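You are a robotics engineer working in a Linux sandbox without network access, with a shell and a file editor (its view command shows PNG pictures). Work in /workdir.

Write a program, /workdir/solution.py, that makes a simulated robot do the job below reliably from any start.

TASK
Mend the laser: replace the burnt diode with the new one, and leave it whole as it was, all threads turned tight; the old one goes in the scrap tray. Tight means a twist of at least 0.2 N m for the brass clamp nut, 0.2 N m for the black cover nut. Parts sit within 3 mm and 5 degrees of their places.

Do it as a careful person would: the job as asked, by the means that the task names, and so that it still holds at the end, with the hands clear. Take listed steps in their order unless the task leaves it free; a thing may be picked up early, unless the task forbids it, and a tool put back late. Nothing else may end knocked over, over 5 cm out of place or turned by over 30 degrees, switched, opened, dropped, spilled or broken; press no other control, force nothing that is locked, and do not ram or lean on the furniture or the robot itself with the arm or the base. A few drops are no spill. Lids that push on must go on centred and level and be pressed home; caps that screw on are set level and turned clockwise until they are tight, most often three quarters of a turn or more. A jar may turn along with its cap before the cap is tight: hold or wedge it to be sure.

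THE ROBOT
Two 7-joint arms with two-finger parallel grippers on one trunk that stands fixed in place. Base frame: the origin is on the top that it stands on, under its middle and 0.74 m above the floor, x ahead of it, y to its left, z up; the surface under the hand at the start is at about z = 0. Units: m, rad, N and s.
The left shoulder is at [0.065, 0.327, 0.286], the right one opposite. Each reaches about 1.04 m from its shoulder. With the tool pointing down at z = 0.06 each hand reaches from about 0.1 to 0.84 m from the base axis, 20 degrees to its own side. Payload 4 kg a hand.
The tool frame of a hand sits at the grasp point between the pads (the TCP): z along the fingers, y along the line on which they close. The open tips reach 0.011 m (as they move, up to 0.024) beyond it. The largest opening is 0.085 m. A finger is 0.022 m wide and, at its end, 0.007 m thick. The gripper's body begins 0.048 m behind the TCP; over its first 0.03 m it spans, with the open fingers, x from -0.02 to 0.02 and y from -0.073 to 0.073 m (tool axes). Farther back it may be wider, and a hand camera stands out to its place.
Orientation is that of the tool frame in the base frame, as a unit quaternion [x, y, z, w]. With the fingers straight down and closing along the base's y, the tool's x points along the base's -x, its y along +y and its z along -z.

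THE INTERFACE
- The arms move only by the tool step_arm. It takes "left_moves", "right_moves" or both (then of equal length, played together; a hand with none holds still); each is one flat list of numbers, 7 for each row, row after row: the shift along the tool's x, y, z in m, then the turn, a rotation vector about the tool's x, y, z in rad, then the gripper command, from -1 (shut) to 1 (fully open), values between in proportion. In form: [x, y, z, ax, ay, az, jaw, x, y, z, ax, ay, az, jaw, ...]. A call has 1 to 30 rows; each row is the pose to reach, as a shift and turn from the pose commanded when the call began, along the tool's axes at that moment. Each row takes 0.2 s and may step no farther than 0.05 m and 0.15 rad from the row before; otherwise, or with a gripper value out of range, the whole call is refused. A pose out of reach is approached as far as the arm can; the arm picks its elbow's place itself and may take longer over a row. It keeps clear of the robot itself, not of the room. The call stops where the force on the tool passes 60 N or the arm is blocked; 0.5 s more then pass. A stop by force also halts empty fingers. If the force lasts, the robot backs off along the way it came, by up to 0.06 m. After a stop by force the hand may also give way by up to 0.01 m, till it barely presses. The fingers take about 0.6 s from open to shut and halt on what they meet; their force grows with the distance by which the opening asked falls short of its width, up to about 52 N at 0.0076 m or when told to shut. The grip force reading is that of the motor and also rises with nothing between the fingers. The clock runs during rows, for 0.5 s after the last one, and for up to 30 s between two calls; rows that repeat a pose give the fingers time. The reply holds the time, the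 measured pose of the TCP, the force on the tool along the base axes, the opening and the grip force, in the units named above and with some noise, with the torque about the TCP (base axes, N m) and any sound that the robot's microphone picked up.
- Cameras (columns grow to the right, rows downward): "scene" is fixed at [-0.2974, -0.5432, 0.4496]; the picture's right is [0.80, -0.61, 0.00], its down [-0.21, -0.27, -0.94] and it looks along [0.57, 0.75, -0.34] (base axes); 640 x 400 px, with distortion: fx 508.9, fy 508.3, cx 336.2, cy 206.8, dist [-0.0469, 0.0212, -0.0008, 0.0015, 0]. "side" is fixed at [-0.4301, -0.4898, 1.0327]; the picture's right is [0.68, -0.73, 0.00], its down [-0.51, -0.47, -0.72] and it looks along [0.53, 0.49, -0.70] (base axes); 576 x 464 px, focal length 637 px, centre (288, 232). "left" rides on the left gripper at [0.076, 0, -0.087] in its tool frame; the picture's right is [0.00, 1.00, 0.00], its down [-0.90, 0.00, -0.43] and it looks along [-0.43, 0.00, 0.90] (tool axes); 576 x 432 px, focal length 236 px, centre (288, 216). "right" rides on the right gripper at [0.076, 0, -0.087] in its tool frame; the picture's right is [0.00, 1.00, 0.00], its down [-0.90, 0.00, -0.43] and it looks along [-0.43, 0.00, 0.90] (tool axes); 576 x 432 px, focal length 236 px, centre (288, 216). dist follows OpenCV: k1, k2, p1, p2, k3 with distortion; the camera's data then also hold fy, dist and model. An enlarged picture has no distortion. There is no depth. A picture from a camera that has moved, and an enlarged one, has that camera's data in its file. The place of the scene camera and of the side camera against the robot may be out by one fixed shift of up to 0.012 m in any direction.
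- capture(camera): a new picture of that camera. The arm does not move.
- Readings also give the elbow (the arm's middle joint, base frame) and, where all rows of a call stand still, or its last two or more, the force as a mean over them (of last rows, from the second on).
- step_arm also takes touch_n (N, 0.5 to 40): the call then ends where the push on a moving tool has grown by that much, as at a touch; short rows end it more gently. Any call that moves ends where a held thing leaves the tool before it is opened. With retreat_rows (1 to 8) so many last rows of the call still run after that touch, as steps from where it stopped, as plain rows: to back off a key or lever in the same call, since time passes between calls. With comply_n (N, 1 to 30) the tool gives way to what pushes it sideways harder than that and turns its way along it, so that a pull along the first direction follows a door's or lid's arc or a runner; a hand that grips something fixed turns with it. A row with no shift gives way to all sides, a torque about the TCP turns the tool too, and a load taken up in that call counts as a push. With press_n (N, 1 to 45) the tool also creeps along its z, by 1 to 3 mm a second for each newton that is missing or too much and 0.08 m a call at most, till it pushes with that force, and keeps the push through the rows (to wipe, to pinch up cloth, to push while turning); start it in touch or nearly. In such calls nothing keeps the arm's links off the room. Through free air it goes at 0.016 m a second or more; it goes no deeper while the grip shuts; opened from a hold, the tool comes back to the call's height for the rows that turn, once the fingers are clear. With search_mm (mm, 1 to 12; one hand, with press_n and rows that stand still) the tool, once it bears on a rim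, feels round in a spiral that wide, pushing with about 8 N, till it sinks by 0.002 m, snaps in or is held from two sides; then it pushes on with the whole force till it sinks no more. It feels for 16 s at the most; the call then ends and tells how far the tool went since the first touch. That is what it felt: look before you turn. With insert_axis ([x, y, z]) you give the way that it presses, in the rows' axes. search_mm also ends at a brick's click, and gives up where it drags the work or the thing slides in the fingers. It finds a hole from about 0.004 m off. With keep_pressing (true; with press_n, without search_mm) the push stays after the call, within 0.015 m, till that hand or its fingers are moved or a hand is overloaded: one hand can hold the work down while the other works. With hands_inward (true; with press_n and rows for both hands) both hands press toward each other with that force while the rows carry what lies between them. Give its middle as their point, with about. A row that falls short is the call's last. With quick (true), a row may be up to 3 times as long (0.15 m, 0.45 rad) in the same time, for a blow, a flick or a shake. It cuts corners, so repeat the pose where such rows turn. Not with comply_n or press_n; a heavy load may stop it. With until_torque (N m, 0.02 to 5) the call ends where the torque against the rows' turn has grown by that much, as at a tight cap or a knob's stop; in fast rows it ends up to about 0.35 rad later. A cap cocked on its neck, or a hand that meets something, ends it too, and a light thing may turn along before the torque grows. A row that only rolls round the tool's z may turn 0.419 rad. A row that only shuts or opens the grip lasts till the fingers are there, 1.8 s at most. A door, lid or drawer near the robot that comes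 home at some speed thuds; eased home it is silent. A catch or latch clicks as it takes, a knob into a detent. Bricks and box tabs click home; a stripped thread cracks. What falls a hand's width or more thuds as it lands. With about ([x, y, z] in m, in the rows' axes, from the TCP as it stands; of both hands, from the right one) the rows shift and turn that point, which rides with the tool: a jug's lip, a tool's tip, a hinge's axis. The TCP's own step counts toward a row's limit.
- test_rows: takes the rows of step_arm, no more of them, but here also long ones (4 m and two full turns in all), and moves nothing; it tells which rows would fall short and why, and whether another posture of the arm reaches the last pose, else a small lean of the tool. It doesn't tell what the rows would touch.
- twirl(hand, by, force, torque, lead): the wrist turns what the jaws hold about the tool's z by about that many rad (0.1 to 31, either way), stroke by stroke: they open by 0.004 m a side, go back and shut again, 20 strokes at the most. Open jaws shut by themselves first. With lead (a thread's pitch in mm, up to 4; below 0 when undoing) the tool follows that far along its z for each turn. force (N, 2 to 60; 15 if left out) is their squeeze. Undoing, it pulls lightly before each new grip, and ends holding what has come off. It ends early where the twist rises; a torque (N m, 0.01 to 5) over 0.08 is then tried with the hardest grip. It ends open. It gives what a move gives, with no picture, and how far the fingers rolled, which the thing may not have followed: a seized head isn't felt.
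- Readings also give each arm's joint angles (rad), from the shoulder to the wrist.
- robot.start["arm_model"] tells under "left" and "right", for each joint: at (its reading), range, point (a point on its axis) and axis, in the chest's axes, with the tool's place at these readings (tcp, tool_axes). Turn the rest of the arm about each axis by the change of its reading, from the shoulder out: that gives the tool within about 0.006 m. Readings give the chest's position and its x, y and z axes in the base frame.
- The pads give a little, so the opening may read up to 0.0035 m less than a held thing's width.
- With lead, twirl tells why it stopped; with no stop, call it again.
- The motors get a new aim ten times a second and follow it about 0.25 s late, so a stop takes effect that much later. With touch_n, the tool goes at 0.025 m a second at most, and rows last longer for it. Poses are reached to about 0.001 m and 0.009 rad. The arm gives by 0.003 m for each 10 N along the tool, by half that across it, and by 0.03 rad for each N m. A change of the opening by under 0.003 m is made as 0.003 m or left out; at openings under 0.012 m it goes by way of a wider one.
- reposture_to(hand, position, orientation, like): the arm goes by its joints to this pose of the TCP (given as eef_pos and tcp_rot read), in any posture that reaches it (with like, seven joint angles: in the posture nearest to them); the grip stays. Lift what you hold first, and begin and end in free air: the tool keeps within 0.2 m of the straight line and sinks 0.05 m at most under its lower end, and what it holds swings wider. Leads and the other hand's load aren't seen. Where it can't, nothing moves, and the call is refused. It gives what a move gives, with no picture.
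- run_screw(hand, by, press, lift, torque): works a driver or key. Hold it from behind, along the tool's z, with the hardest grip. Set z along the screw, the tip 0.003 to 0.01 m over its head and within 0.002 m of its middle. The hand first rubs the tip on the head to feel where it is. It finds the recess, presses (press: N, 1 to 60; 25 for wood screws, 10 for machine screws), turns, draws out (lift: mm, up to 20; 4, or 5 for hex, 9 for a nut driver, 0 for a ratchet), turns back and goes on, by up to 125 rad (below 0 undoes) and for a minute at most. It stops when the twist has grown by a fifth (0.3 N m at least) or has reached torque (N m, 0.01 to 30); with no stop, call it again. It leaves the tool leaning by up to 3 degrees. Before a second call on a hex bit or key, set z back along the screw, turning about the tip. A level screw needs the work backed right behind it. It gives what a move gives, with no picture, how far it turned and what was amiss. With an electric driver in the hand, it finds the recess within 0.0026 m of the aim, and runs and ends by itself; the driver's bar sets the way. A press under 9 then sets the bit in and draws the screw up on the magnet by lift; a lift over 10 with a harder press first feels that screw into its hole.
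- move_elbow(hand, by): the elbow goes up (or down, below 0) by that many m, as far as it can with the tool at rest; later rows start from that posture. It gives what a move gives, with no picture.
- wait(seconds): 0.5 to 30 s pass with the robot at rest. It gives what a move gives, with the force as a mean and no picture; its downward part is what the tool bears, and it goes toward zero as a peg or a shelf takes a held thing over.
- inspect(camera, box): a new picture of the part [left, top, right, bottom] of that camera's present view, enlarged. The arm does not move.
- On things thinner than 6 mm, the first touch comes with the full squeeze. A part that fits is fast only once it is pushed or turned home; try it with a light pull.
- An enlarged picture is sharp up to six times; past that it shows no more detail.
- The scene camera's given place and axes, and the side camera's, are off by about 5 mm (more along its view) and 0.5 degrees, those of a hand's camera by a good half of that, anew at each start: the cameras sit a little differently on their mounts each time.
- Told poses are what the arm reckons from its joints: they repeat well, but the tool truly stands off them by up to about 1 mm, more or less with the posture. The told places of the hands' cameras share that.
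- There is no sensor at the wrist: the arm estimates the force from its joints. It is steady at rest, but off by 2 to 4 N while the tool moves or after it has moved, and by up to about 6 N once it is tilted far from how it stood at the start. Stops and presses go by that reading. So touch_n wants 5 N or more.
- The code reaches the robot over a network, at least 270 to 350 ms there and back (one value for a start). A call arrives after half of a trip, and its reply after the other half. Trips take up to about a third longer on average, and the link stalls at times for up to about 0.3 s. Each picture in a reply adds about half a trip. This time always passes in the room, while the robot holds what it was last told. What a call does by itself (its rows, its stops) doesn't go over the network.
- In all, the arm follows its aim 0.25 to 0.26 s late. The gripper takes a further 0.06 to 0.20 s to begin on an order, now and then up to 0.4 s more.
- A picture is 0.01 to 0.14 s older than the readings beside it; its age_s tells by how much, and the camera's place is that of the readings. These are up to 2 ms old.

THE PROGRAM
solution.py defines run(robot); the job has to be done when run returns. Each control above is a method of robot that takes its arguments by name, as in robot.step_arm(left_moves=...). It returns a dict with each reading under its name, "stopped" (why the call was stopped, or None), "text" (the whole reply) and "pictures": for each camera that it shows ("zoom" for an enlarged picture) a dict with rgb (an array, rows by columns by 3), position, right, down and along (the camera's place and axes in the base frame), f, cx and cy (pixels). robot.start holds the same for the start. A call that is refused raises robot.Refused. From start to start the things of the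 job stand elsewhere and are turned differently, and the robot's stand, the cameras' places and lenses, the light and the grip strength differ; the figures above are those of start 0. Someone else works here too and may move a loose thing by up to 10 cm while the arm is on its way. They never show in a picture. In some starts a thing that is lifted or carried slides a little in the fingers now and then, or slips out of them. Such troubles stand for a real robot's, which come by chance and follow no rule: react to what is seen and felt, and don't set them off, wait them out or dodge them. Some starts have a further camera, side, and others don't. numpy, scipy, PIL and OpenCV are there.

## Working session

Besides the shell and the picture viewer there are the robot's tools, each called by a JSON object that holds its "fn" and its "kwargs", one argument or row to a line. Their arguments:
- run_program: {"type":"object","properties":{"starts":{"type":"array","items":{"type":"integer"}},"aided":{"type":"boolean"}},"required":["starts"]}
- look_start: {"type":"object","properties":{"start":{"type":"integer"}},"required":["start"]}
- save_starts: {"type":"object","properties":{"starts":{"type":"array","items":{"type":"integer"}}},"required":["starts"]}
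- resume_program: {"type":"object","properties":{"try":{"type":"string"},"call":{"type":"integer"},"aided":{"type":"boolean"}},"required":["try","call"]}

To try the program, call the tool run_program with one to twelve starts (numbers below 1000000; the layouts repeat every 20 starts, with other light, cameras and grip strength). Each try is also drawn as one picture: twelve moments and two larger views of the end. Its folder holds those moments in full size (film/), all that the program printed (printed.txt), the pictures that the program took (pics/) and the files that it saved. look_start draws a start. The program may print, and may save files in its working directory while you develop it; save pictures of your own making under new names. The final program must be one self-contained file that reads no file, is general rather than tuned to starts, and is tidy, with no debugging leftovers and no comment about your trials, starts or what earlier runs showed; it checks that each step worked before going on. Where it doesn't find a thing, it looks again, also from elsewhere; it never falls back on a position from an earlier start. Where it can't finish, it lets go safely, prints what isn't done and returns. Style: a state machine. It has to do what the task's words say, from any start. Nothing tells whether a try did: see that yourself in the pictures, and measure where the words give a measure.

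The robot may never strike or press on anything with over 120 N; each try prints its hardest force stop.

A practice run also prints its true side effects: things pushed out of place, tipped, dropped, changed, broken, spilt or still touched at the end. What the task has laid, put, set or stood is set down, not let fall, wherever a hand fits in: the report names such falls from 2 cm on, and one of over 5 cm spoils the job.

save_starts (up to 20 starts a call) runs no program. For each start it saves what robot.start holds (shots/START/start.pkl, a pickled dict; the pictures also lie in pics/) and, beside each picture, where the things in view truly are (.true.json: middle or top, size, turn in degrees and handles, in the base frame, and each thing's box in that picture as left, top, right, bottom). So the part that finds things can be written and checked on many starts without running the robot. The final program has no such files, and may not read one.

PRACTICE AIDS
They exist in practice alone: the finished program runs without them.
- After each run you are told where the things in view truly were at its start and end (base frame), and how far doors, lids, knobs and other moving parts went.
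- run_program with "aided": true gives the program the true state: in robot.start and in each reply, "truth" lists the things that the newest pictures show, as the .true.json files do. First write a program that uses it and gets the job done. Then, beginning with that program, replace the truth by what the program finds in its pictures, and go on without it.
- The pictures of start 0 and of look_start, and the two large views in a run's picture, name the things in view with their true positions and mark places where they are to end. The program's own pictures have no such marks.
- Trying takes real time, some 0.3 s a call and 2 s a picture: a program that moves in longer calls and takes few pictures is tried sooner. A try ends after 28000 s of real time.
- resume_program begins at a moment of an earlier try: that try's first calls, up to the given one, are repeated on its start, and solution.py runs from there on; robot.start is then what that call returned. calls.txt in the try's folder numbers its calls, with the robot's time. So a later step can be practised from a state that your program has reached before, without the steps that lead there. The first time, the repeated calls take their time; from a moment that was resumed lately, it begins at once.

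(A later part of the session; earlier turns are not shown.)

View /workdir/v/a.jpg

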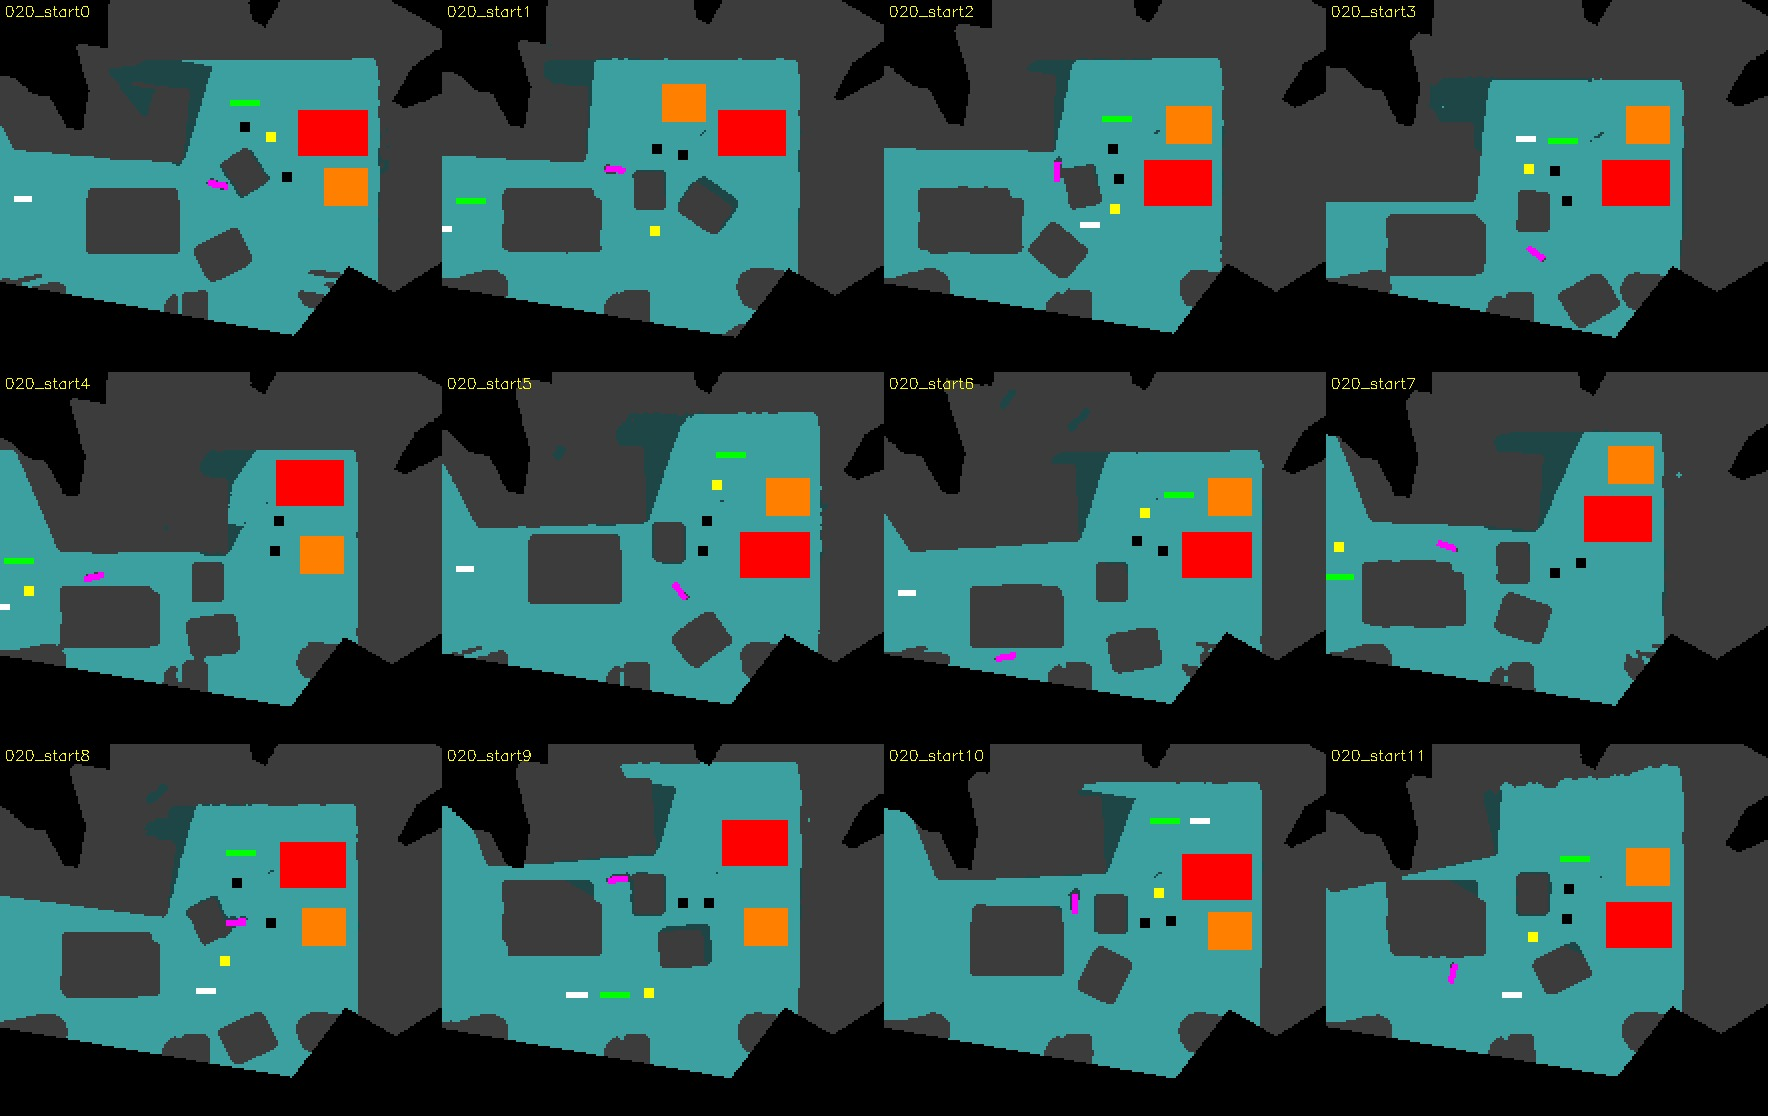

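```bash
cd /workdir && ls && wc -l src/*.py && cat build.sh && cat src/a_geom.py src/b_shapes.py
```

```text
__pycache__
build.sh
dev.py
last.sh
mont.py
pics
runs
shots
solution.py
src
start0
v
   90 src/a_geom.py
  135 src/b_shapes.py
  264 src/c_view.py
  141 src/d_arm.py
   87 src/e_bench.py
  488 src/f_job.py
   87 src/z_dev.py
 1292 total
#!/bin/bash
# build.sh [dev]
cd /workdir; cat src/[a-y]_*.py > solution.py; [ "$1" = dev ] && cat src/z_dev.py >> solution.py; python3 -m py_compile solution.py && wc -l solution.py
"""Replace the laser's burnt diode.

The right arm does the work, guided by its hand camera. Lengths are in m and
angles in rad; a pose is a 4 x 4 matrix in the base frame unless said otherwise.
"""
import itertools
import re
from dataclasses import dataclass, replace
from enum import Enum

import cv2
import numpy as np
from scipy.spatial import ConvexHull
from scipy.spatial.transform import Rotation

DEG = np.pi / 180


# ---------------------------------------------------------------- geometry

def pose(shift=(0, 0, 0), turn=(0, 0, 0)):
    """The pose with this origin and this rotation vector."""
    result = np.eye(4)
    result[:3, :3] = Rotation.from_rotvec(np.array(turn, float)).as_matrix()
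    result[:3, 3] = shift
    return result


def level(x, y, z, yaw=0.0):
    return pose((x, y, z), (0, 0, yaw))


def downward(x, y, z, yaw=0.0, lean=0.0):
    """A tool pose with the fingers down. At yaw 0 the camera is on the -x side;
    a lean lifts the camera."""
    return level(x, y, z, yaw) @ pose(turn=(0, np.pi + lean, 0))


def inverse(frame):
    result = np.eye(4)
    result[:3, :3] = frame[:3, :3].T
    result[:3, 3] = -frame[:3, :3].T @ frame[:3, 3]
    return result


def carry(frame, points):
    return np.asarray(points, float) @ frame[:3, :3].T + frame[:3, 3]


def shifted(frame, x=0.0, y=0.0, z=0.0):
    return pose((x, y, z)) @ frame


def turn_of(frame):
    return Rotation.from_matrix(frame[:3, :3]).as_rotvec()


def yaw_of(frame):
    """The heading of a frame, taken from its y axis."""
    return np.arctan2(-frame[0, 1], frame[1, 1])


def tilt_of(frame):
    return np.arccos(np.clip(frame[2, 2], -1, 1))


def wrap(angle, period=2 * np.pi):
    return (angle + period / 2) % period - period / 2


def gap(a, b):
    """Distance and angle between two poses."""
    return np.linalg.norm(a[:3, 3] - b[:3, 3]), np.linalg.norm(turn_of(inverse(a) @ b))


def corners(xs, ys, zs):
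    return np.array([(x, y, z) for x in xs for y in ys for z in zs], float)


def blend(start, end, share, spin=0.0):
    """The pose that share of the way; `spin` of its turn is made about the vertical."""
    rest = turn_of(inverse(level(0, 0, 0, spin) @ start) @ end)
    result = level(0, 0, 0, spin * share) @ start @ pose(turn=rest * share)
    result[:3, 3] = start[:3, 3] + share * (end[:3, 3] - start[:3, 3])
    return result


def at_height(frame, z):
    return shifted(frame, z=z - frame[2, 3])


# ------------------------------------------------------------------ shapes
# An edge is an array of rows (point, direction) in the part's own frame.

def line(start, end, step=0.002):
    start, end = np.array(start, float), np.array(end, float)
    length = np.linalg.norm(end - start)
    count = max(2, round(length / step))
    points = start + np.outer((np.arange(count) + 0.5) / count, end - start)
    return np.hstack([points, np.tile((end - start) / length, (count, 1))])


def rectangle(size_x, size_y, z, x=0.0, y=0.0, corner=0.001, step=0.002):
    a, b = size_x / 2, size_y / 2
    return np.vstack(
        [line((x + s * a, y - b + corner, z), (x + s * a, y + b - corner, z), step) for s in (1, -1)]
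        + [line((x - a + corner, y + s * b, z), (x + a - corner, y + s * b, z), step) for s in (1, -1)])


def circle(radius, z, x=0.0, y=0.0, count=36, arc=(0, 2 * np.pi)):
    t = arc[0] + (np.arange(count) + 0.5) / count * (arc[1] - arc[0])
    return np.column_stack([x + radius * np.cos(t), y + radius * np.sin(t), np.full(count, z),
                            -np.sin(t), np.cos(t), np.zeros(count)])


def moved(frame, edges):
    return np.hstack([carry(frame, edges[:, :3]), edges[:, 3:] @ frame[:3, :3].T])


COVER_EDGES = np.vstack([rectangle(0.116, 0.17, 0.089, step=0.004)]
                        + [rectangle(0.0222, 0.0702, 0.0894, x=x, step=0.004) for x in (-0.036, 0.036)])
SHIELD_EDGES = np.vstack([rectangle(0.0963, 0.1082, 0.065, step=0.003), circle(0.009, 0.083, count=16)])
TRAY_EDGES = rectangle(0.11, 0.09, 0.025, corner=0.014, step=0.003)
BAR_PIN = -0.0231
DIODE_RADIUS = 0.008


def nut_edges(eye):
    towards = np.arctan2(eye[1], eye[0])
    return np.vstack([circle(0.0125, 0.015, count=20, arc=(towards - 1.3, towards + 1.3)),
                      circle(0.0128, 0.015, count=28, arc=(towards + 1.6, towards + 2 * np.pi - 1.6)),
                      circle(0.0033, 0.015, count=20)])


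def bar_edges(eye):
    """The clamp bar; its origin is under the hole for the stud."""
    edges = [line((x0, y, 0.0087), (x1, y, 0.0087), 0.0012)
             for x0, x1 in ((0.007, 0.036), (-0.017, -0.007)) for y in (-0.0075, 0.0075)]
    edges += [circle(0.0079, 0.0083, x=BAR_PIN, count=6, arc=(side - 0.3, side + 0.3)) for side in (-np.pi / 2, np.pi / 2)]
    edges += [circle(0.0078, 0.0007 if eye[0] < BAR_PIN else 0.0087, x=BAR_PIN, count=20, arc=(1.95, 4.33)),
              line((0.0372, -0.006, 0.0088 * (eye[0] < 0.037)), (0.0372, 0.006, 0.0088 * (eye[0] < 0.037)), 0.0008),
              circle(0.0036, 0.0083, count=20), circle(0.0031, 0.0083, x=BAR_PIN, count=20)]
    return np.vstack(edges)


def diode_edges(eye):
    """The outline and rings of a diode as seen from `eye`; its red end lies at +y."""
    towards = np.arctan2(eye[2], eye[0])
    limb = np.arccos(DIODE_RADIUS / max(np.hypot(eye[0], eye[2]), 0.02))
    edges = []
    for angle in (towards - limb, towards + limb):
        x, z = DIODE_RADIUS * np.cos(angle), DIODE_RADIUS * np.sin(angle)
        edges += [line((x, start, z), (x, end, z), step)
                  for start, end, step in ((-0.0232, -0.0186, 0.0007), (-0.018, 0.0165, 0.002), (0.019, 0.024, 0.0005))]
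    for y, radius, count in ((0.025, 0.0074, 16), (0.0182, 0.0078, 14), (-0.0184, 0.008, 14), (-0.0234, 0.008, 8), (-0.025, 0.0073, 8)):
        side = towards + np.pi * (abs(y) > 0.024 and eye[1] / y > 1)
        ring = circle(radius, 0, count=count, arc=(side - 1.1, side + 1.1))
        edges.append(moved(pose((0, y, 0), (np.pi / 2, 0, 0)), ring))
    return np.vstack(edges)


def tint(hue, width, least=0.25):
    """A function that rates colours from 0 to 1 by how near they come to that hue (degrees)."""
    def rate(rgb):
        hsv = cv2.cvtColor(rgb / 255, cv2.COLOR_RGB2HSV)
        near = np.clip((width - np.abs(wrap(hsv[..., 0] - hue, 360))) / 8 + 0.5, 0, 1)
        return near * np.clip((hsv[..., 1] - least) / 0.12 + 0.5, 0, 1) * (hsv[..., 2] > 0.06)
    return rate


red, green, yellow, bench = tint(357, 22), tint(143, 22, 0.3), tint(48, 16, 0.4), tint(187, 24, 0.1)


def warm(rgb):
    """Brass and copper, which glare to white."""
    return np.maximum(tint(35, 28, 0.2)(rgb), rgb[..., 0] > 240)


def black(rgb):
    top, low = rgb.max(axis=-1), rgb.min(axis=-1)
    return ((top < 60) | (top < 190) & (top - low < 0.25 * top)).astype(np.float32)


# ------------------------------------------------------------------- parts

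@dataclass(eq=False)
class Part:
    """A thing of the job. Its frame has the laser's axes when it is in place."""
    name: str
    edges: object               # edges(eye), for the fit to a picture
    colour: object              # rates the colours of its face
    face: np.ndarray            # points that span that face
    size: tuple                 # half its extent along x and y, and its height
    period: float               # the turn after which it looks the same, 0 if round
    seat: tuple = None          # its place in the laser's frame
    grip: np.ndarray = None     # the tool's pose in its frame
    width: float = 0.0          # between the fingers
    opening: float = 0.0        # of the fingers, on the way to it
    lift: float = 0.0           # how far it must rise to come clear of its seat
    rest: float = 0.0           # height of its origin over what it lies on
    place: np.ndarray = None    # its pose as last seen


def make_parts():
    black_nut = Part("black cover nut", nut_edges, black, circle(0.0125, 0.015)[:, :3], (0.013, 0.013, 0.015), 0,
                     grip=downward(0, 0, 0.0275, -90 * DEG), width=0.0256, opening=0.035, lift=0.011)
    diode = Part("new diode", diode_edges, red, corners((-0.007, 0.007), (0.018, 0.025), (0.003,)),
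                 (0.008, 0.025, 0.016), 2 * np.pi, seat=(0.018, 0.016, 0.042),
                 grip=downward(0, 0, 0, -90 * DEG, 25 * DEG) @ pose((0.0045, 0, -0.021)),
                 width=0.0156, opening=0.024, lift=0.012, rest=DIODE_RADIUS)
    return dict(
        near_nut=replace(black_nut, seat=(0, -0.068, 0.103)),
        far_nut=replace(black_nut, seat=(0, 0.068, 0.103)),
        cover=Part("red cover", lambda eye: COVER_EDGES, red, COVER_EDGES[:, :3], (0.058, 0.085, 0.111), np.pi,
                   seat=(0, 0, 0.014), grip=downward(0, 0, 0.116, -90 * DEG), width=0.014, opening=0.03, lift=0.011),
        shield=Part("heat shield", lambda eye: SHIELD_EDGES, warm, SHIELD_EDGES[:-16, :3], (0.049, 0.055, 0.083), np.pi,
                    seat=(0, 0, 0.014), grip=downward(0, 0, 0.0905, -105 * DEG), width=0.0196, opening=0.032, lift=0.009),
        brass_nut=replace(black_nut, name="brass clamp nut", colour=warm, seat=(-0.011, 0.016, 0.059),
                          grip=downward(0, 0, 0.0295, -90 * DEG), lift=0.012),
        bar=Part("clamp bar", bar_edges, green, corners((-0.03, 0.037), (-0.0075, 0.0075), (0.009,)), (0.037, 0.008, 0.009), 2 * np.pi,
                 seat=(-0.011, 0.016, 0.05), grip=downward(-0.01, 0, 0.026), width=0.0157, opening=0.023, lift=0.021),
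        burnt=replace(diode, name="burnt diode"),
        diode=diode,
        tray=Part("scrap tray", lambda eye: TRAY_EDGES, yellow, TRAY_EDGES[:, :3], (0.055, 0.045, 0.025), np.pi))
```

```bash
cd /workdir && cat src/c_view.py src/d_arm.py
```

```text
# ------------------------------------------------------------------ vision

CAMERA = np.array([[0, -0.90283, -0.43, 0.0762],       # in the tool frame
                   [1, 0, 0, 0],
                   [0, -0.43, 0.90283, -0.0867],
                   [0, 0, 0, 1]])
FOCAL, PICTURE = 236.3, np.array([576, 432])


def finger_blocks(opening):
    """Corner sets, in the tool frame, that enclose the fingers and their links."""
    half = opening / 2
    tip = np.interp(opening, (0.026, 0.05, 0.085), (0.024, 0.021, 0.011))
    blocks = [corners((-0.03, 0.03), (-0.05, 0.05), (-0.08, -0.05))]
    for s in (1, -1):
        blocks.append(corners((-0.011, 0.0115), (s * (half - 0.0003), s * (half + 0.008)), (tip - 0.04, tip + 0.0005)))
        blocks.append(np.vstack([
            corners((-0.011, 0.0115), (s * half, s * (half + 0.016)), (tip - 0.02,)),
            corners((-0.014, 0.015), (s * half, s * (half + 0.02)), (tip - 0.038,))]))
        blocks.append(np.vstack([
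            corners((-0.02, 0.02), (s * (half + 0.0005), s * (half + 0.028)), (tip - 0.037,)),
            corners((-0.02, 0.02), (s * 0.008, s * (0.06 + 0.3 * half)), (-0.056,))]))
    return blocks


class View:
    """A picture of the hand camera, with the poses of the camera and the tool."""

    def __init__(self, picture, opening, mount):
        self.rgb = np.asarray(picture["rgb"], np.float32)
        self.focal = picture["f"]
        self.centre = np.array([picture["cx"], picture["cy"]]) - 0.5
        self.told = np.eye(4)
        self.told[:3] = np.column_stack([picture[key] for key in ("right", "down", "along", "position")])
        self.tool, self.opening = self.told @ inverse(CAMERA), opening
        self.blurred = {}
        self.remount(mount)

    def remount(self, mount):
        """Apply the measured error of the camera's mounting."""
        self.camera = self.told @ mount
        self.clear = np.zeros(self.rgb.shape[:2], np.uint8)
        self.clear[3:-3, 3:-3] = 1
        for block in finger_blocks(self.opening):
            self.hide(carry(self.tool, block))

    def hide(self, points):
        """Leave out the part of the picture that these points span."""
        pixels = np.clip(self.project(points), -20000, 20000)
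        cv2.fillConvexPoly(self.clear, cv2.convexHull(np.round(pixels).astype(np.int32)), 0)

    def project(self, points, camera=None):
        camera = self.camera if camera is None else camera
        local = (points - camera[:3, 3]) @ camera[:3, :3]
        return self.focal * local[..., :2] / np.maximum(local[..., 2:], 0.004) + self.centre

    def scale(self, point):
        """Pixels per metre at that point."""
        return self.focal / max((point - self.camera[:3, 3]) @ self.camera[:3, 2], 0.02)

    def sample(self, pixels, blur=0.0):
        blur = round(blur * 2) / 2
        if blur not in self.blurred:
            self.blurred[blur] = cv2.GaussianBlur(self.rgb, (0, 0), blur) if blur else self.rgb
        return cv2.remap(self.blurred[blur], pixels.astype(np.float32), None, cv2.INTER_LINEAR,
                         borderMode=cv2.BORDER_REPLICATE)

    def sees(self, pixels):
        return cv2.remap(self.clear, pixels.astype(np.float32), None, cv2.INTER_NEAREST) > 0

    def plan(self, points, cell):
        """The colours at a grid of points that are `cell` apart, and which are in sight."""
        pixels = self.project(points)
        middle = points[points.shape[0] // 2, points.shape[1] // 2]
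        return self.sample(pixels, min(0.4 * cell * self.scale(middle), 6)), self.sees(pixels)

    def match(self, edges, reach):
        """Find the picture's edge next to each model point, within `reach` of it.

        Gives the points that are in sight, the edges' normals, the pixels found,
        their weights and the reach in pixels."""
        pixels = self.project(edges[:, :3])
        along = self.project(edges[:, :3] + 1e-4 * edges[:, 3:]) - pixels
        along /= np.linalg.norm(along, axis=1, keepdims=True) + 1e-12
        normal = along[:, ::-1] * (1, -1)
        span = max(reach * self.scale(edges[:, :3].mean(axis=0)), 1.5)
        step = max(span / 8, 0.5)
        offsets = np.arange(-round(span / step) - 2, round(span / step) + 3) * step
        rays = pixels[:, None] + normal[:, None] * offsets[:, None]
        seen = self.sees(rays[:, [2, len(offsets) // 2, -3]]).all(axis=1)
        blur = max(step, 0.9)
        profile = sum(self.sample(rays + s * blur * along[:, None], blur) for s in (-1.5, 0, 1.5)) / 3
        gain = 8 / np.sqrt(profile.mean(axis=1, keepdims=True) + 8) * blur / step
        slope = np.linalg.norm((profile[:, 2:] - profile[:, :-2]) * gain, axis=2)
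        left, peak, right = slope[:, :-2], slope[:, 1:-1], slope[:, 2:]
        merit = (peak >= left) * (peak > right) * peak / (peak + 25) * np.exp(-(offsets[2:-2] / span) ** 2)
        rows, best = np.arange(len(edges)), merit.argmax(axis=1)
        left, peak, right = left[rows, best], peak[rows, best], right[rows, best]
        fine = np.clip((right - left) / np.maximum(4 * peak - 2 * left - 2 * right, 1e-6), -0.5, 0.5)
        found = pixels + normal * (offsets[2:-2][best] + fine * step)[:, None]
        weight = np.clip((peak - 3) / 8, 0, 1) * (merit[rows, best] > 0)
        return edges[seen, :3], normal[seen], found[seen], weight[seen], span


def align(shape, views, start, slack, reaches=(0.003, 0.0018, 0.001, 0.0006), mount_slack=None):
    """Fit a shape's edges to the views.

    `shape(eye)` gives the edges seen from a point in the part's frame, and `slack`
    how far each of the six coordinates of `start` may be off, in that frame. With
    `mount_slack`, an error of the camera's mounting is fitted along with them.
    Gives the pose, the share of its edges that were met, and the mounting error."""
    slack = np.array(list(slack) + list(mount_slack or [0] * 6), float)
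    free = np.flatnonzero(slack)
    state = np.zeros(12)

    def poses(values):
        return start @ pose(values[:3], values[3:6]), pose(values[6:9], values[9:])

    def misses(values):
        part, error = poses(values)
        return np.concatenate([((view.project(carry(part, points), view.camera @ error) - found) * normal).sum(axis=1) / span
                               for view, (points, normal, found, _, span) in zip(views, matches)])

    for reach in np.repeat(reaches, 2):
        part, error = poses(state)
        matches, total = [], 0
        for view in views:
            seen_as = view.camera @ inverse(view.camera @ error) @ part
            edges = shape(carry(inverse(seen_as), view.camera[:3, 3]))
            points, *rest = view.match(moved(seen_as, edges), reach)
            matches.append((carry(inverse(seen_as), points), *rest))
            total += len(edges)
        weight = np.concatenate([match[3] for match in matches])
        if len(weight) < 0.25 * total:
            return start, 0.0, np.eye(4)
        miss = misses(state)
        change = np.column_stack([(misses(state + 1e-5 * np.eye(12)[i]) - miss) / 1e-5 * slack[i] for i in free])
        offset, step = state[free] / slack[free], np.zeros(len(free))
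        for spread in (1.0, 0.5, 0.3, 0.3):
            trust = 4 * weight / (1 + ((miss + change @ step) / spread) ** 2) ** 2
            step = -np.linalg.solve(change.T @ (change * trust[:, None]) + np.eye(len(free)),
                                    change.T @ (trust * miss) + offset)
        state[free] += step * slack[free]
    part, error = poses(state)
    return part, float(np.mean(weight * (np.abs(misses(state)) < 0.6))), error


def grid(x, y, z, half, cell):
    steps = np.arange(-round(half / cell), round(half / cell) + 1) * cell
    return np.stack(np.broadcast_arrays(x + steps[None], y + steps[:, None], z), axis=-1)


def search(part, view, around, radius, yaws, cell, count=1):
    """The likeliest poses of a part that stands level within `radius` of a point,
    by the directions of its edges and the colour of its face."""
    height = part.face[:, 2].min()
    size = np.hypot(*part.size[:2]) + 0.005
    rgb, seen = view.plan(grid(around[0], around[1], around[2] + height, radius + size + cell, cell), cell)
    dx, dy = (cv2.Sobel(np.sqrt(rgb + 8), cv2.CV_32F, *order) for order in ((1, 0), (0, 1)))
    field = np.dstack([(dx * dx - dy * dy).sum(axis=2), 2 * (dx * dy).sum(axis=2)])
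    field *= (seen / (np.linalg.norm(field, axis=2) + 12))[..., None]
    layers = np.dstack([cv2.GaussianBlur(field, (0, 0), 0.8), part.colour(rgb) * seen, bench(rgb) * seen])
    middle = round(size / cell)
    eye = view.camera[:3, 3] - around

    def spot(outline):
        """Weighs what lies within an outline against a band around it."""
        inner = cv2.fillConvexPoly(np.zeros((2 * middle + 1,) * 2, np.uint8), cv2.convexHull(outline.astype(np.int32)), 1)
        band = cv2.dilate(inner, np.ones((2 * round(0.004 / cell) + 1,) * 2, np.uint8)) - inner
        return inner / inner.sum() - band / band.sum()

    scores = []
    for yaw in yaws:
        turn = level(0, 0, 0, yaw)
        edges = moved(turn, part.edges(carry(inverse(turn), eye)))
        points = eye + (edges[:, :3] - eye) * ((height - eye[2]) / (edges[:, 2:3] - eye[2]))
        cells = np.clip(np.round(points[:, :2] / cell).astype(int) + middle, 0, 2 * middle)
        angle = 2 * np.arctan2(edges[:, 4], edges[:, 3])
        stencil = np.zeros((2 * middle + 1, 2 * middle + 1, 4), np.float32)
        np.add.at(stencil[..., :2], (cells[:, 1], cells[:, 0]),
                  np.column_stack([-np.cos(angle), -np.sin(angle)]) / len(edges))
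        stencil[..., 2] = 0.45 * spot(np.round(carry(turn, part.face)[:, :2] / cell).astype(int) + middle)
        stencil[..., 3] = -0.4 * spot(cells)
        scores.append(cv2.matchTemplate(layers.astype(np.float32), stencil, cv2.TM_CCORR))
    best, which = np.max(scores, axis=0), np.argmax(scores, axis=0)
    poses = []
    for _ in range(count):
        row, column = np.unravel_index(best.argmax(), best.shape)
        x, y = around[:2] + (np.array([column, row]) - best.shape[0] // 2) * cell
        poses.append((float(best[row, column]), level(x, y, around[2], yaws[which[row, column]])))
        cv2.circle(best, (int(column), int(row)), round(0.02 / cell), -1, -1)
    return poses


def headings(part, step, around=0.0, span=np.pi):
    """The headings to try for a part, within `span` of one."""
    span = min(span, part.period / 2)
    return around + np.linspace(-span, span, 2 * int(np.ceil(span / step)) + 1)


def colour_of(view, frame, points):
    """The colours at those points of a part that are in sight."""
    pixels = view.project(carry(frame, points))[None]
    return view.sample(pixels, 1.0)[view.sees(pixels)][None]


def looks_right(part, view, frame):
    """Whether the colours at that pose are the part's."""
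    face = part.face[part.face[:, 2] == part.face[:, 2].min()]
    inner = np.vstack([face.mean(axis=0) + share * (face - face.mean(axis=0)) for share in (0.5, 0.7, 0.85)])
    colours = colour_of(view, frame, inner)
    return colours.size > 0 and part.colour(colours).mean() > 0.35


def is_burnt(view, frame):
    """Whether the diode at that pose has the brown body of the burnt one."""
    colours = colour_of(view, frame, corners((-0.004, 0, 0.004), np.linspace(-0.016, 0.014, 8), (0.007,)))
    return colours.size > 0 and tint(22, 25, 0.15)(colours).mean() > 0.5


def recognise(part, view, guess, radius, span=np.pi, heights=(None,)):
    """The part's pose in this picture within `radius` and `span` of a guess, or None."""
    length = max(part.size[:2])
    cell = max(length / 36, radius / 60, 0.0005)
    yaws = headings(part, min(2.5 * cell / length, 0.2), yaw_of(guess), span)
    free = 1.0 if part.period else 0.0
    tight = (0.004, 0.004, 0.002, 0.01, 0.01, 0.1 * free)
    loose = (0.004, 0.004, 0.01, 0.15, 0.15, 0.1 * free)
    fits = []
    for slack in (tight, loose):
        if part.rest:
            slack = (*slack[:3], 0.15, 0, slack[5])
        for height in heights:
            around = guess[:3, 3] if height is None else np.array([*guess[:2, 3], height + part.rest])
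            for _, start in search(part, view, around, radius, yaws, cell, 2):
                frame, share, _ = align(part.edges, [view], start, slack)
                if share > 0.5 and looks_right(part, view, frame):
                    fits.append((share, frame))
                    if share > 0.72:
                        return frame
    return max(fits, key=lambda fit: fit[0])[1] if fits else None


def pose_in_hand(part, view, held):
    """The pose of a held part in the tool frame, or None. Between the pads it can
    slide and pitch; it is taken to have stayed as `held` unless the picture differs."""
    pivot = level(*carry(view.tool, (0, 0, 0.019)), yaw_of(view.tool))
    within = inverse(pivot) @ view.tool @ held

    def shape(eye):
        return moved(within, part.edges(carry(inverse(within), eye)))

    slide = 0.0004 if part.size[2] < 0.05 else 0.002
    frame, best, _ = align(shape, [view], pivot, (slide, 0.0005, 0.0012, 0.006, 0.02, 0.02), (0.0018, 0.001, 0.0006))
    if best < 0.8 or gap(pivot, frame)[0] > 0.001:
        for x, z, pitch in itertools.product((0, 0.004, -0.004), (0, -0.005), (0, 0.12, -0.12, 0.27, -0.27)):
            other, share, _ = align(shape, [view], pivot @ pose((x, 0, z), (0, pitch, 0)), (0.002, 0.0005, 0.005, 0.01, 0.1, 0.04))
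            if share > best + 0.04:
                frame, best = other, share
            if share > 0.8:
                break
    return inverse(view.tool) @ frame @ within if best > 0.5 else None


# --------------------------------------------------------------------- arm

OPEN = 0.085
SHOULDER = np.array([0.06, -0.33])
ROLL_LIMIT = 2.85               # of the last joint, with a margin
GIVE = 0.0018                   # the arm yields this much to a light push


class Trouble(Exception):
    """A step did not work; the part has to be looked for again."""


class Arm:
    """One arm, moved by poses in the base frame."""

    def __init__(self, robot, side):
        self.robot, self.side = robot, side
        self.jaw = 1.0
        self.mount = np.eye(4)
        self.read(robot.start)
        self.aim = self.tool

    def read(self, reply):
        self.tool = pose(reply[f"{self.side}_eef_pos"], Rotation.from_quat(reply[f"{self.side}_tcp_rot"]).as_rotvec())
        self.opening = reply[f"{self.side}_grip_width"]
        self.twist = reply[f"{self.side}_wrist_torque"][2]
        self.wrist = reply[f"{self.side}_joint angles"][6]
        self.stopped = reply.get("stopped")

    def rows(self, path):
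        flat, last = [], np.zeros(3)
        for target in path:
            step = inverse(self.aim) @ target
            turn = turn_of(step)
            other = turn * (1 - 2 * np.pi / max(np.linalg.norm(turn), 1e-9))
            last = min(turn, other, key=lambda vector: np.linalg.norm(vector - last))
            flat += [*step[:3, 3], *last, self.jaw]
        return {f"{self.side}_moves": [float(value) for value in flat]}

    def play(self, path, **options):
        """Run through these poses, a row each. False if the arm was stopped."""
        self.read(self.robot.step_arm(**self.rows(path), **options))
        self.aim = self.tool if self.stopped else path[-1]
        return not self.stopped

    def spins(self, targets):
        """For each leg, the turn about the vertical that keeps the last joint in its range."""
        wrist = self.wrist
        for start, end in zip([self.aim] + targets, targets):
            (x0, y0), (x1, y1) = start[:2, 3] - SHOULDER, end[:2, 3] - SHOULDER
            swing = wrap(np.arctan2(y1, x1) - np.arctan2(y0, x0))
            spin = wrap(yaw_of(end) - yaw_of(start))
            if abs(spin) > 0.3 and self.side == "right":
                spin = wrap(wrist + spin - swing) - wrist + swing
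            wrist += spin - swing
            yield start, end, spin

    def path(self, targets, stride, turn_stride):
        path = []
        for start, end, spin in self.spins(targets):
            turn = abs(spin) + gap(level(0, 0, 0, spin) @ start, end)[1]
            count = int(max(gap(start, end)[0] / stride, turn / turn_stride)) + 1
            path += [blend(start, end, (i + 1) / count, spin) for i in range(count)]
        return path

    def go(self, *targets, stride=0.03, **options):
        """Move straight from pose to pose through free air. False if it did not get there."""
        path = self.path(list(targets), stride, 0.12)
        for first in range(0, len(path), 24):
            if not self.play(path[first:first + 24], **options):
                return False
        distance, angle = gap(self.aim, self.tool)
        self.aim = blend(self.aim, self.tool, 0.4 if distance < 0.0015 and angle < 0.012 else 1.0)
        return distance < 0.004 and angle < 0.03

    def must_go(self, *targets, **options):
        if not self.go(*targets, **options):
            raise Trouble(self.stopped or "a pose was out of reach")

    def settle(self, target, point=(0, 0, 0.024), within=0.0004):
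        """Go to a pose, until that point of the tool is over its place."""
        for _ in range(5):
            self.must_go(target)
            if np.linalg.norm((carry(self.tool, point) - carry(target, point))[:2]) < within:
                break

    def rows_in_reach(self, path):
        text = self.robot.test_rows(**self.rows(path))["text"]
        short = re.search(r"short\D*(\d+)", text)
        return int(short.group(1)) - 1 if short else len(path)

    def can_go(self, *targets):
        path = self.path(list(targets), 0.15, 0.6)
        return self.rows_in_reach(path) == len(path)

    def sink(self, target, beyond=0.003):
        """Lower the tool step by step until it bears on something, to `beyond` under
        a pose at most, and ease the push. Gives its height over that pose."""
        while self.aim[2, 3] > target[2, 3] - beyond and self.tool[2, 3] - self.aim[2, 3] < GIVE:
            if not self.play([at_height(target, self.aim[2, 3] - 0.0015)]):
                raise Trouble(self.stopped)
        height = self.tool[2, 3]
        self.play([at_height(target, height - 0.0005)])
        return height - target[2, 3]

    def set_opening(self, opening):
        self.jaw = 2 * opening / OPEN - 1
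        self.play([self.aim])

    def roll(self, angle, rise=0.0, rate=0.4, **options):
        """Turn the tool clockwise about its axis as seen from above. Gives the angle turned."""
        count = int(abs(angle) / rate) + 1
        start, before = self.aim, yaw_of(self.tool)
        wrist = self.wrist
        self.play([start @ pose((0, 0, -rise * share), (0, 0, angle * share))
                   for share in np.arange(1, count + 1) / count], **options)
        rough = wrist - self.wrist if self.stopped else angle
        return rough + wrap(before - yaw_of(self.tool) - rough)

    def roll_range(self, target):
        """How far the tool can roll either way at a pose just below it."""
        limits = []
        for way in (-1, 1):
            angles = way * np.arange(0, ROLL_LIMIT + way * self.wrist, 0.22)[:29]
            count = self.rows_in_reach([target @ pose(turn=(0, 0, angle)) for angle in angles])
            limits.append(angles[-1] if count == len(angles) else angles[max(count - 2, 0)])
        return limits

    def look(self, point=None, radius=0.0):
        """A picture, enlarged to show `radius` around a point if one is given."""
        if point is not None:
            local = carry(inverse(self.tool @ CAMERA @ self.mount), point)
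            half = max(FOCAL * radius / max(local[2], 0.02), 36) * PICTURE / PICTURE[1]
            if half[1] < PICTURE[1] / 2:
                middle = np.clip(FOCAL * local[:2] / local[2] + PICTURE / 2, half, PICTURE - half)
                box = [int(round(value)) for value in (*(middle - half), *(middle + half))]
                picture = self.robot.inspect(camera=self.side, box=box)["pictures"]["zoom"]
                return View(picture, self.opening, self.mount)
        return View(self.robot.capture(camera=self.side)["pictures"][self.side], self.opening, self.mount)
```

```bash
cd /workdir && cat src/e_bench.py src/z_dev.py
```

```text
# ------------------------------------------------------------------- bench

CELL = 0.005
PLAN = grid(0.4, -0.1, 0.0, 0.55, CELL)


def box_mask(frame, half_x, half_y):
    local = np.abs(carry(inverse(frame), PLAN))
    return (local[..., 0] < half_x) & (local[..., 1] < half_y)


def count_within(mask, xs, ys):
    """For each cell of the plan, the area of the mask in a window around it."""
    (left, right), (low, high) = np.round(np.array([xs, ys]) / CELL).astype(int)
    return CELL ** 2 * cv2.boxFilter(mask.astype(np.float32), -1, (right - left + 1, high - low + 1),
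                                     anchor=(-left, -low), normalize=False)


class Bench:
    """Where the bench top is bare, as seen from above."""

    def __init__(self):
        self.bare = np.zeros(PLAN.shape[:2], bool)
        self.taken = np.zeros(PLAN.shape[:2], bool)

    def add(self, view):
        rgb, seen = view.plan(PLAN, CELL)
        bare = cv2.medianBlur(bench(rgb).astype(np.float32), 3) > 0.5
        self.bare |= seen & bare
        self.taken |= seen & ~bare

    def block(self, frame, half):
        self.taken |= box_mask(frame, half, half)

    def spot(self, part, yaw, others, spared):
        """A pose on the bare top for a part, with room for the hand that sets it down."""
        low = self.taken | ~self.bare
        walls = cv2.morphologyEx(low.astype(np.uint8), cv2.MORPH_OPEN, np.ones((25, 25), np.uint8)) > 0
        tall = part.size[2] > 0.05
        for other in others:
            low |= box_mask(other.place, other.size[0] + 0.008, other.size[1] + 0.008)
            if other.size[2] > 0.05 and not tall:
                walls |= box_mask(other.place, *other.size[:2])
        for other in spared:
            low |= np.linalg.norm(PLAN[..., :2] - other.place[:2, 3], axis=2) < (0.1 if tall else 0.045)
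        half_x, half_y = np.abs(level(0, 0, 0, yaw)[:2, :2]) @ part.size[:2]
        reach = np.linalg.norm(PLAN[..., :2] - SHOULDER, axis=2)
        cost = np.linalg.norm(PLAN[..., :2] - ((0.32, -0.6) if tall else (0.33, -0.12)), axis=2)
        cost += 1000 * ((reach < (0.26 if tall else 0.28)) | (reach > 0.85) | (PLAN[..., 0] < 0.15))
        for margin, weight in ((0.012, 1e5), (0.025, 100)):
            x, y = max(half_x, 0.024) + margin, half_y + margin
            cost += weight * count_within(low, (-x, x), (-y, y))
        behind = 0.13 if part.rest else 0.055
        for margin, weight in ((0, 1e4), (0.025, 20)):
            cost += weight * count_within(walls, (-0.08 - margin, 0.08 + margin), (-behind - margin, 0.115))
        x, y, _ = PLAN[np.unravel_index(cost.argmin(), cost.shape)]
        return level(x, y, part.rest, yaw) if cost.min() < 5 else None


def columns(points, height):
    """Points stacked from the bench top up to a height."""
    return np.vstack([np.column_stack([points[:, :2], np.full(len(points), z)])
                      for z in np.arange(height, 0, -0.007)])


def clutter_around(part, view):
    """Points for whatever lies on the bench next to a part."""
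    points = grid(*part.place[:2, 3], 0.007, 0.04, 0.002)
    rgb, seen = view.plan(points, 0.002)
    taken = seen & (cv2.medianBlur(bench(rgb).astype(np.float32), 3) < 0.3)
    local = np.abs(carry(inverse(part.place), points))
    taken &= (local[..., 0] > part.size[0] + 0.0035) | (local[..., 1] > part.size[1] + 0.005)
    return columns(points[taken], 0.021)


def crowding(tool, opening, points):
    """How many of these points the hand would meet."""
    local = carry(inverse(tool), points)
    blocks = finger_blocks(opening) + [corners((-0.04, 0.04), (-0.04, 0.04), (-0.25, -0.05)),
                                       corners((0, 0.1), (-0.025, 0.025), (-0.13, -0.068))]
    inside = np.zeros(len(points), bool)
    for block in blocks:
        faces = ConvexHull(block).equations
        inside |= (local @ faces[:, :3].T + faces[:, 3]).max(axis=1) < 0.001
    return int(inside.sum())



# ======== development hooks
import pickle, os, time, sys, traceback
np.set_printoptions(precision=4, suppress=True, linewidth=200)
DEV = dict(n=0, job=None, truth={}, t=0.0, state='', call=0)
def _fmt(T): return f"({T[0,3]*1000:.1f},{T[1,3]*1000:.1f},{T[2,3]*1000:.1f}|y{yaw_of(T)/DEG:.1f} t{tilt_of(T)/DEG:.1f})"
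_log = open('log.txt', 'w', buffering=1)
def LOG(*a): print(f"[{DEV['call']} {DEV['t']:.0f}]", *a, file=_log)
_print = print
def print(*a, **k):
    _print(*a, **k)
    if 'file' not in k: LOG('PRINT', *a)
class _Robot:
    def __init__(s, r): s._r = r; s.start = r.start; s.Refused = r.Refused
    def __getattr__(s, name):
        def call(**kw):
            DEV['call'] += 1
            try: o = getattr(s._r, name)(**kw)
            except s.Refused as e:
                LOG('REFUSED', name, e); raise
            DEV['t'] = o.get('time_s', DEV['t']); DEV['o'] = o if 'right_eef_pos' in o else DEV.get('o')
            if name == 'test_rows' and 'short' in o['text']: LOG('    test', o['text'][:170].replace('right hand would fall short: ', ''))
            if o.get('stopped'): LOG('    stop', o['stopped'][:70], o.get('right_eef_pos'), o.get('right_ft_force'), o.get('right_wrist_torque'))
            if 'sound' in o['text'].lower() or 'microph' in o['text'].lower(): LOG('    SOUND', [l for l in o['text'].split('\n') if 'sound' in l.lower() or 'microph' in l.lower()])
            if 'truth' in o and o.get('pictures'): DEV['truth'] = o['truth']
            return o
        return call
_look = Arm.look
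def look(self, point=None, radius=0.0):
    v = _look(self, point, radius); DEV['n'] += 1; v.n = DEV['n']; j = DEV['job']
    os.makedirs('views', exist_ok=True)
    pic = dict(f=v.focal, cx=v.centre[0] + .5, cy=v.centre[1] + .5, right=v.told[:3, 0], down=v.told[:3, 1], along=v.told[:3, 2], position=v.told[:3, 3])
    pickle.dump(dict(pic=pic, jpg=cv2.imencode('.png', v.rgb.astype(np.uint8))[1], opening=v.opening, mount=self.mount, state=DEV['state'], truth=DEV['truth'], laser=j.laser,
                     part=[k for k, p in j.parts.items() if p is j.part], held=j.held, places={k: p.place for k, p in j.parts.items()}), open(f"views/{v.n:03d}.pkl", 'wb'))
    return v
Arm.look = look
_align = align
def align(*a, **k):
    r = _align(*a, **k); DEV.setdefault('shares', []).append(round(r[1], 2)); return r
def _near(part, T):
    names = {'red cover': 'red laser cover', 'heat shield': 'copper heat shield', 'clamp bar': 'green clamp bar', 'new diode': 'diode'}
    c = [t for t in DEV['truth'] if t['name'] == names.get(part.name, part.name) and 'centre' in t]
    if not c: return ''
    t = min(c, key=lambda t: np.linalg.norm(np.array(t['centre'][:2]) - T[:2, 3])); return f"truth {t['centre']} {t.get('yaw')} {t.get('tilt')}"
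_recognise = recognise
def recognise(part, view, guess, *a, **k):
    DEV['shares'] = []; r = _recognise(part, view, guess, *a, **k); j = DEV['job']
    off = ''
    if r is not None and j.laser is not None and part.seat and gap(r, j.home(part))[0] < 0.02: off = 'off' + _fmt(inverse(j.home(part)) @ r)
    LOG(f"  see#{view.n}", part.name, 'None guess ' + _fmt(guess) if r is None else _fmt(r), off, DEV['shares'], _near(part, guess if r is None else r)); return r
_pih = pose_in_hand
def pose_in_hand(part, view, held):
    DEV['shares'] = []; r = _pih(part, view, held)
    LOG(f"  held#{view.n}", part.name, None if r is None else 'change' + _fmt(inverse(held) @ r) + ' vs nominal' + _fmt(part.grip @ r), DEV['shares'][:8], 'w', view.opening); return r
_sink = Arm.sink
def sink(self, target, *a):
    r = _sink(self, target, *a); LOG(f"  sink {r*1000:.1f} lateral", (self.tool - target)[:2, 3] * 1000, DEV['o']['right_ft_force']); return r
Arm.sink = sink
_roll = Arm.roll
def roll(self, angle, *a, **k):
    r = _roll(self, angle, *a, **k); o = DEV['o']
    if self.jaw < -0.9: LOG(f"    roll {angle:.2f}->{r:.2f} z {self.tool[2,3]*1000:.1f} aim {self.aim[2,3]*1000:.1f} w {self.opening} tw {self.twist} q7 {self.wrist}", o['right_ft_force'], 'elb', o['right_elbow'][2])
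    return r
Arm.roll = roll
_co = Job.comes_off
def comes_off(self):
    z = self.arm.tool[2, 3]; r = _co(self); LOG(f"    pull {(self.arm.tool[2,3]-z)*1000:.1f}", DEV['o']['right_ft_force'][2], r); return r
Job.comes_off = comes_off
def _wrap_state(name):
    f = getattr(Job, name)
    def g(self):
        DEV['state'] = name; LOG(name.upper(), self.part.name if self.part else '', 'at', _fmt(self.arm.tool), 'w', self.arm.opening)
        if name == DEV.get('stop_at'): self.todo = []; return State.DONE
        r = f(self)
        if name == 'calibrate': LOG('  laser', _fmt(self.laser), 'mount', self.arm.mount[:3, 3] * 1000, turn_of(self.arm.mount) / DEG, DEV['shares'][-1], _near(self.parts['cover'], self.laser))
        return r
    setattr(Job, name, g)
for _s in State:
    if _s is not State.DONE: _wrap_state(_s.name.lower())
def run(robot):
    j = DEV['job'] = Job(_Robot(robot))
    if os.path.exists('/workdir/devcfg.py'): exec(open('/workdir/devcfg.py').read(), globals(), dict(j=j))
    try: j.run()
    except Exception:
        print(traceback.format_exc()[-900:])
    print('time', DEV['t'], 'calls', DEV['call'], 'pics', DEV['n'], 'cpu', round(time.process_time()))
```

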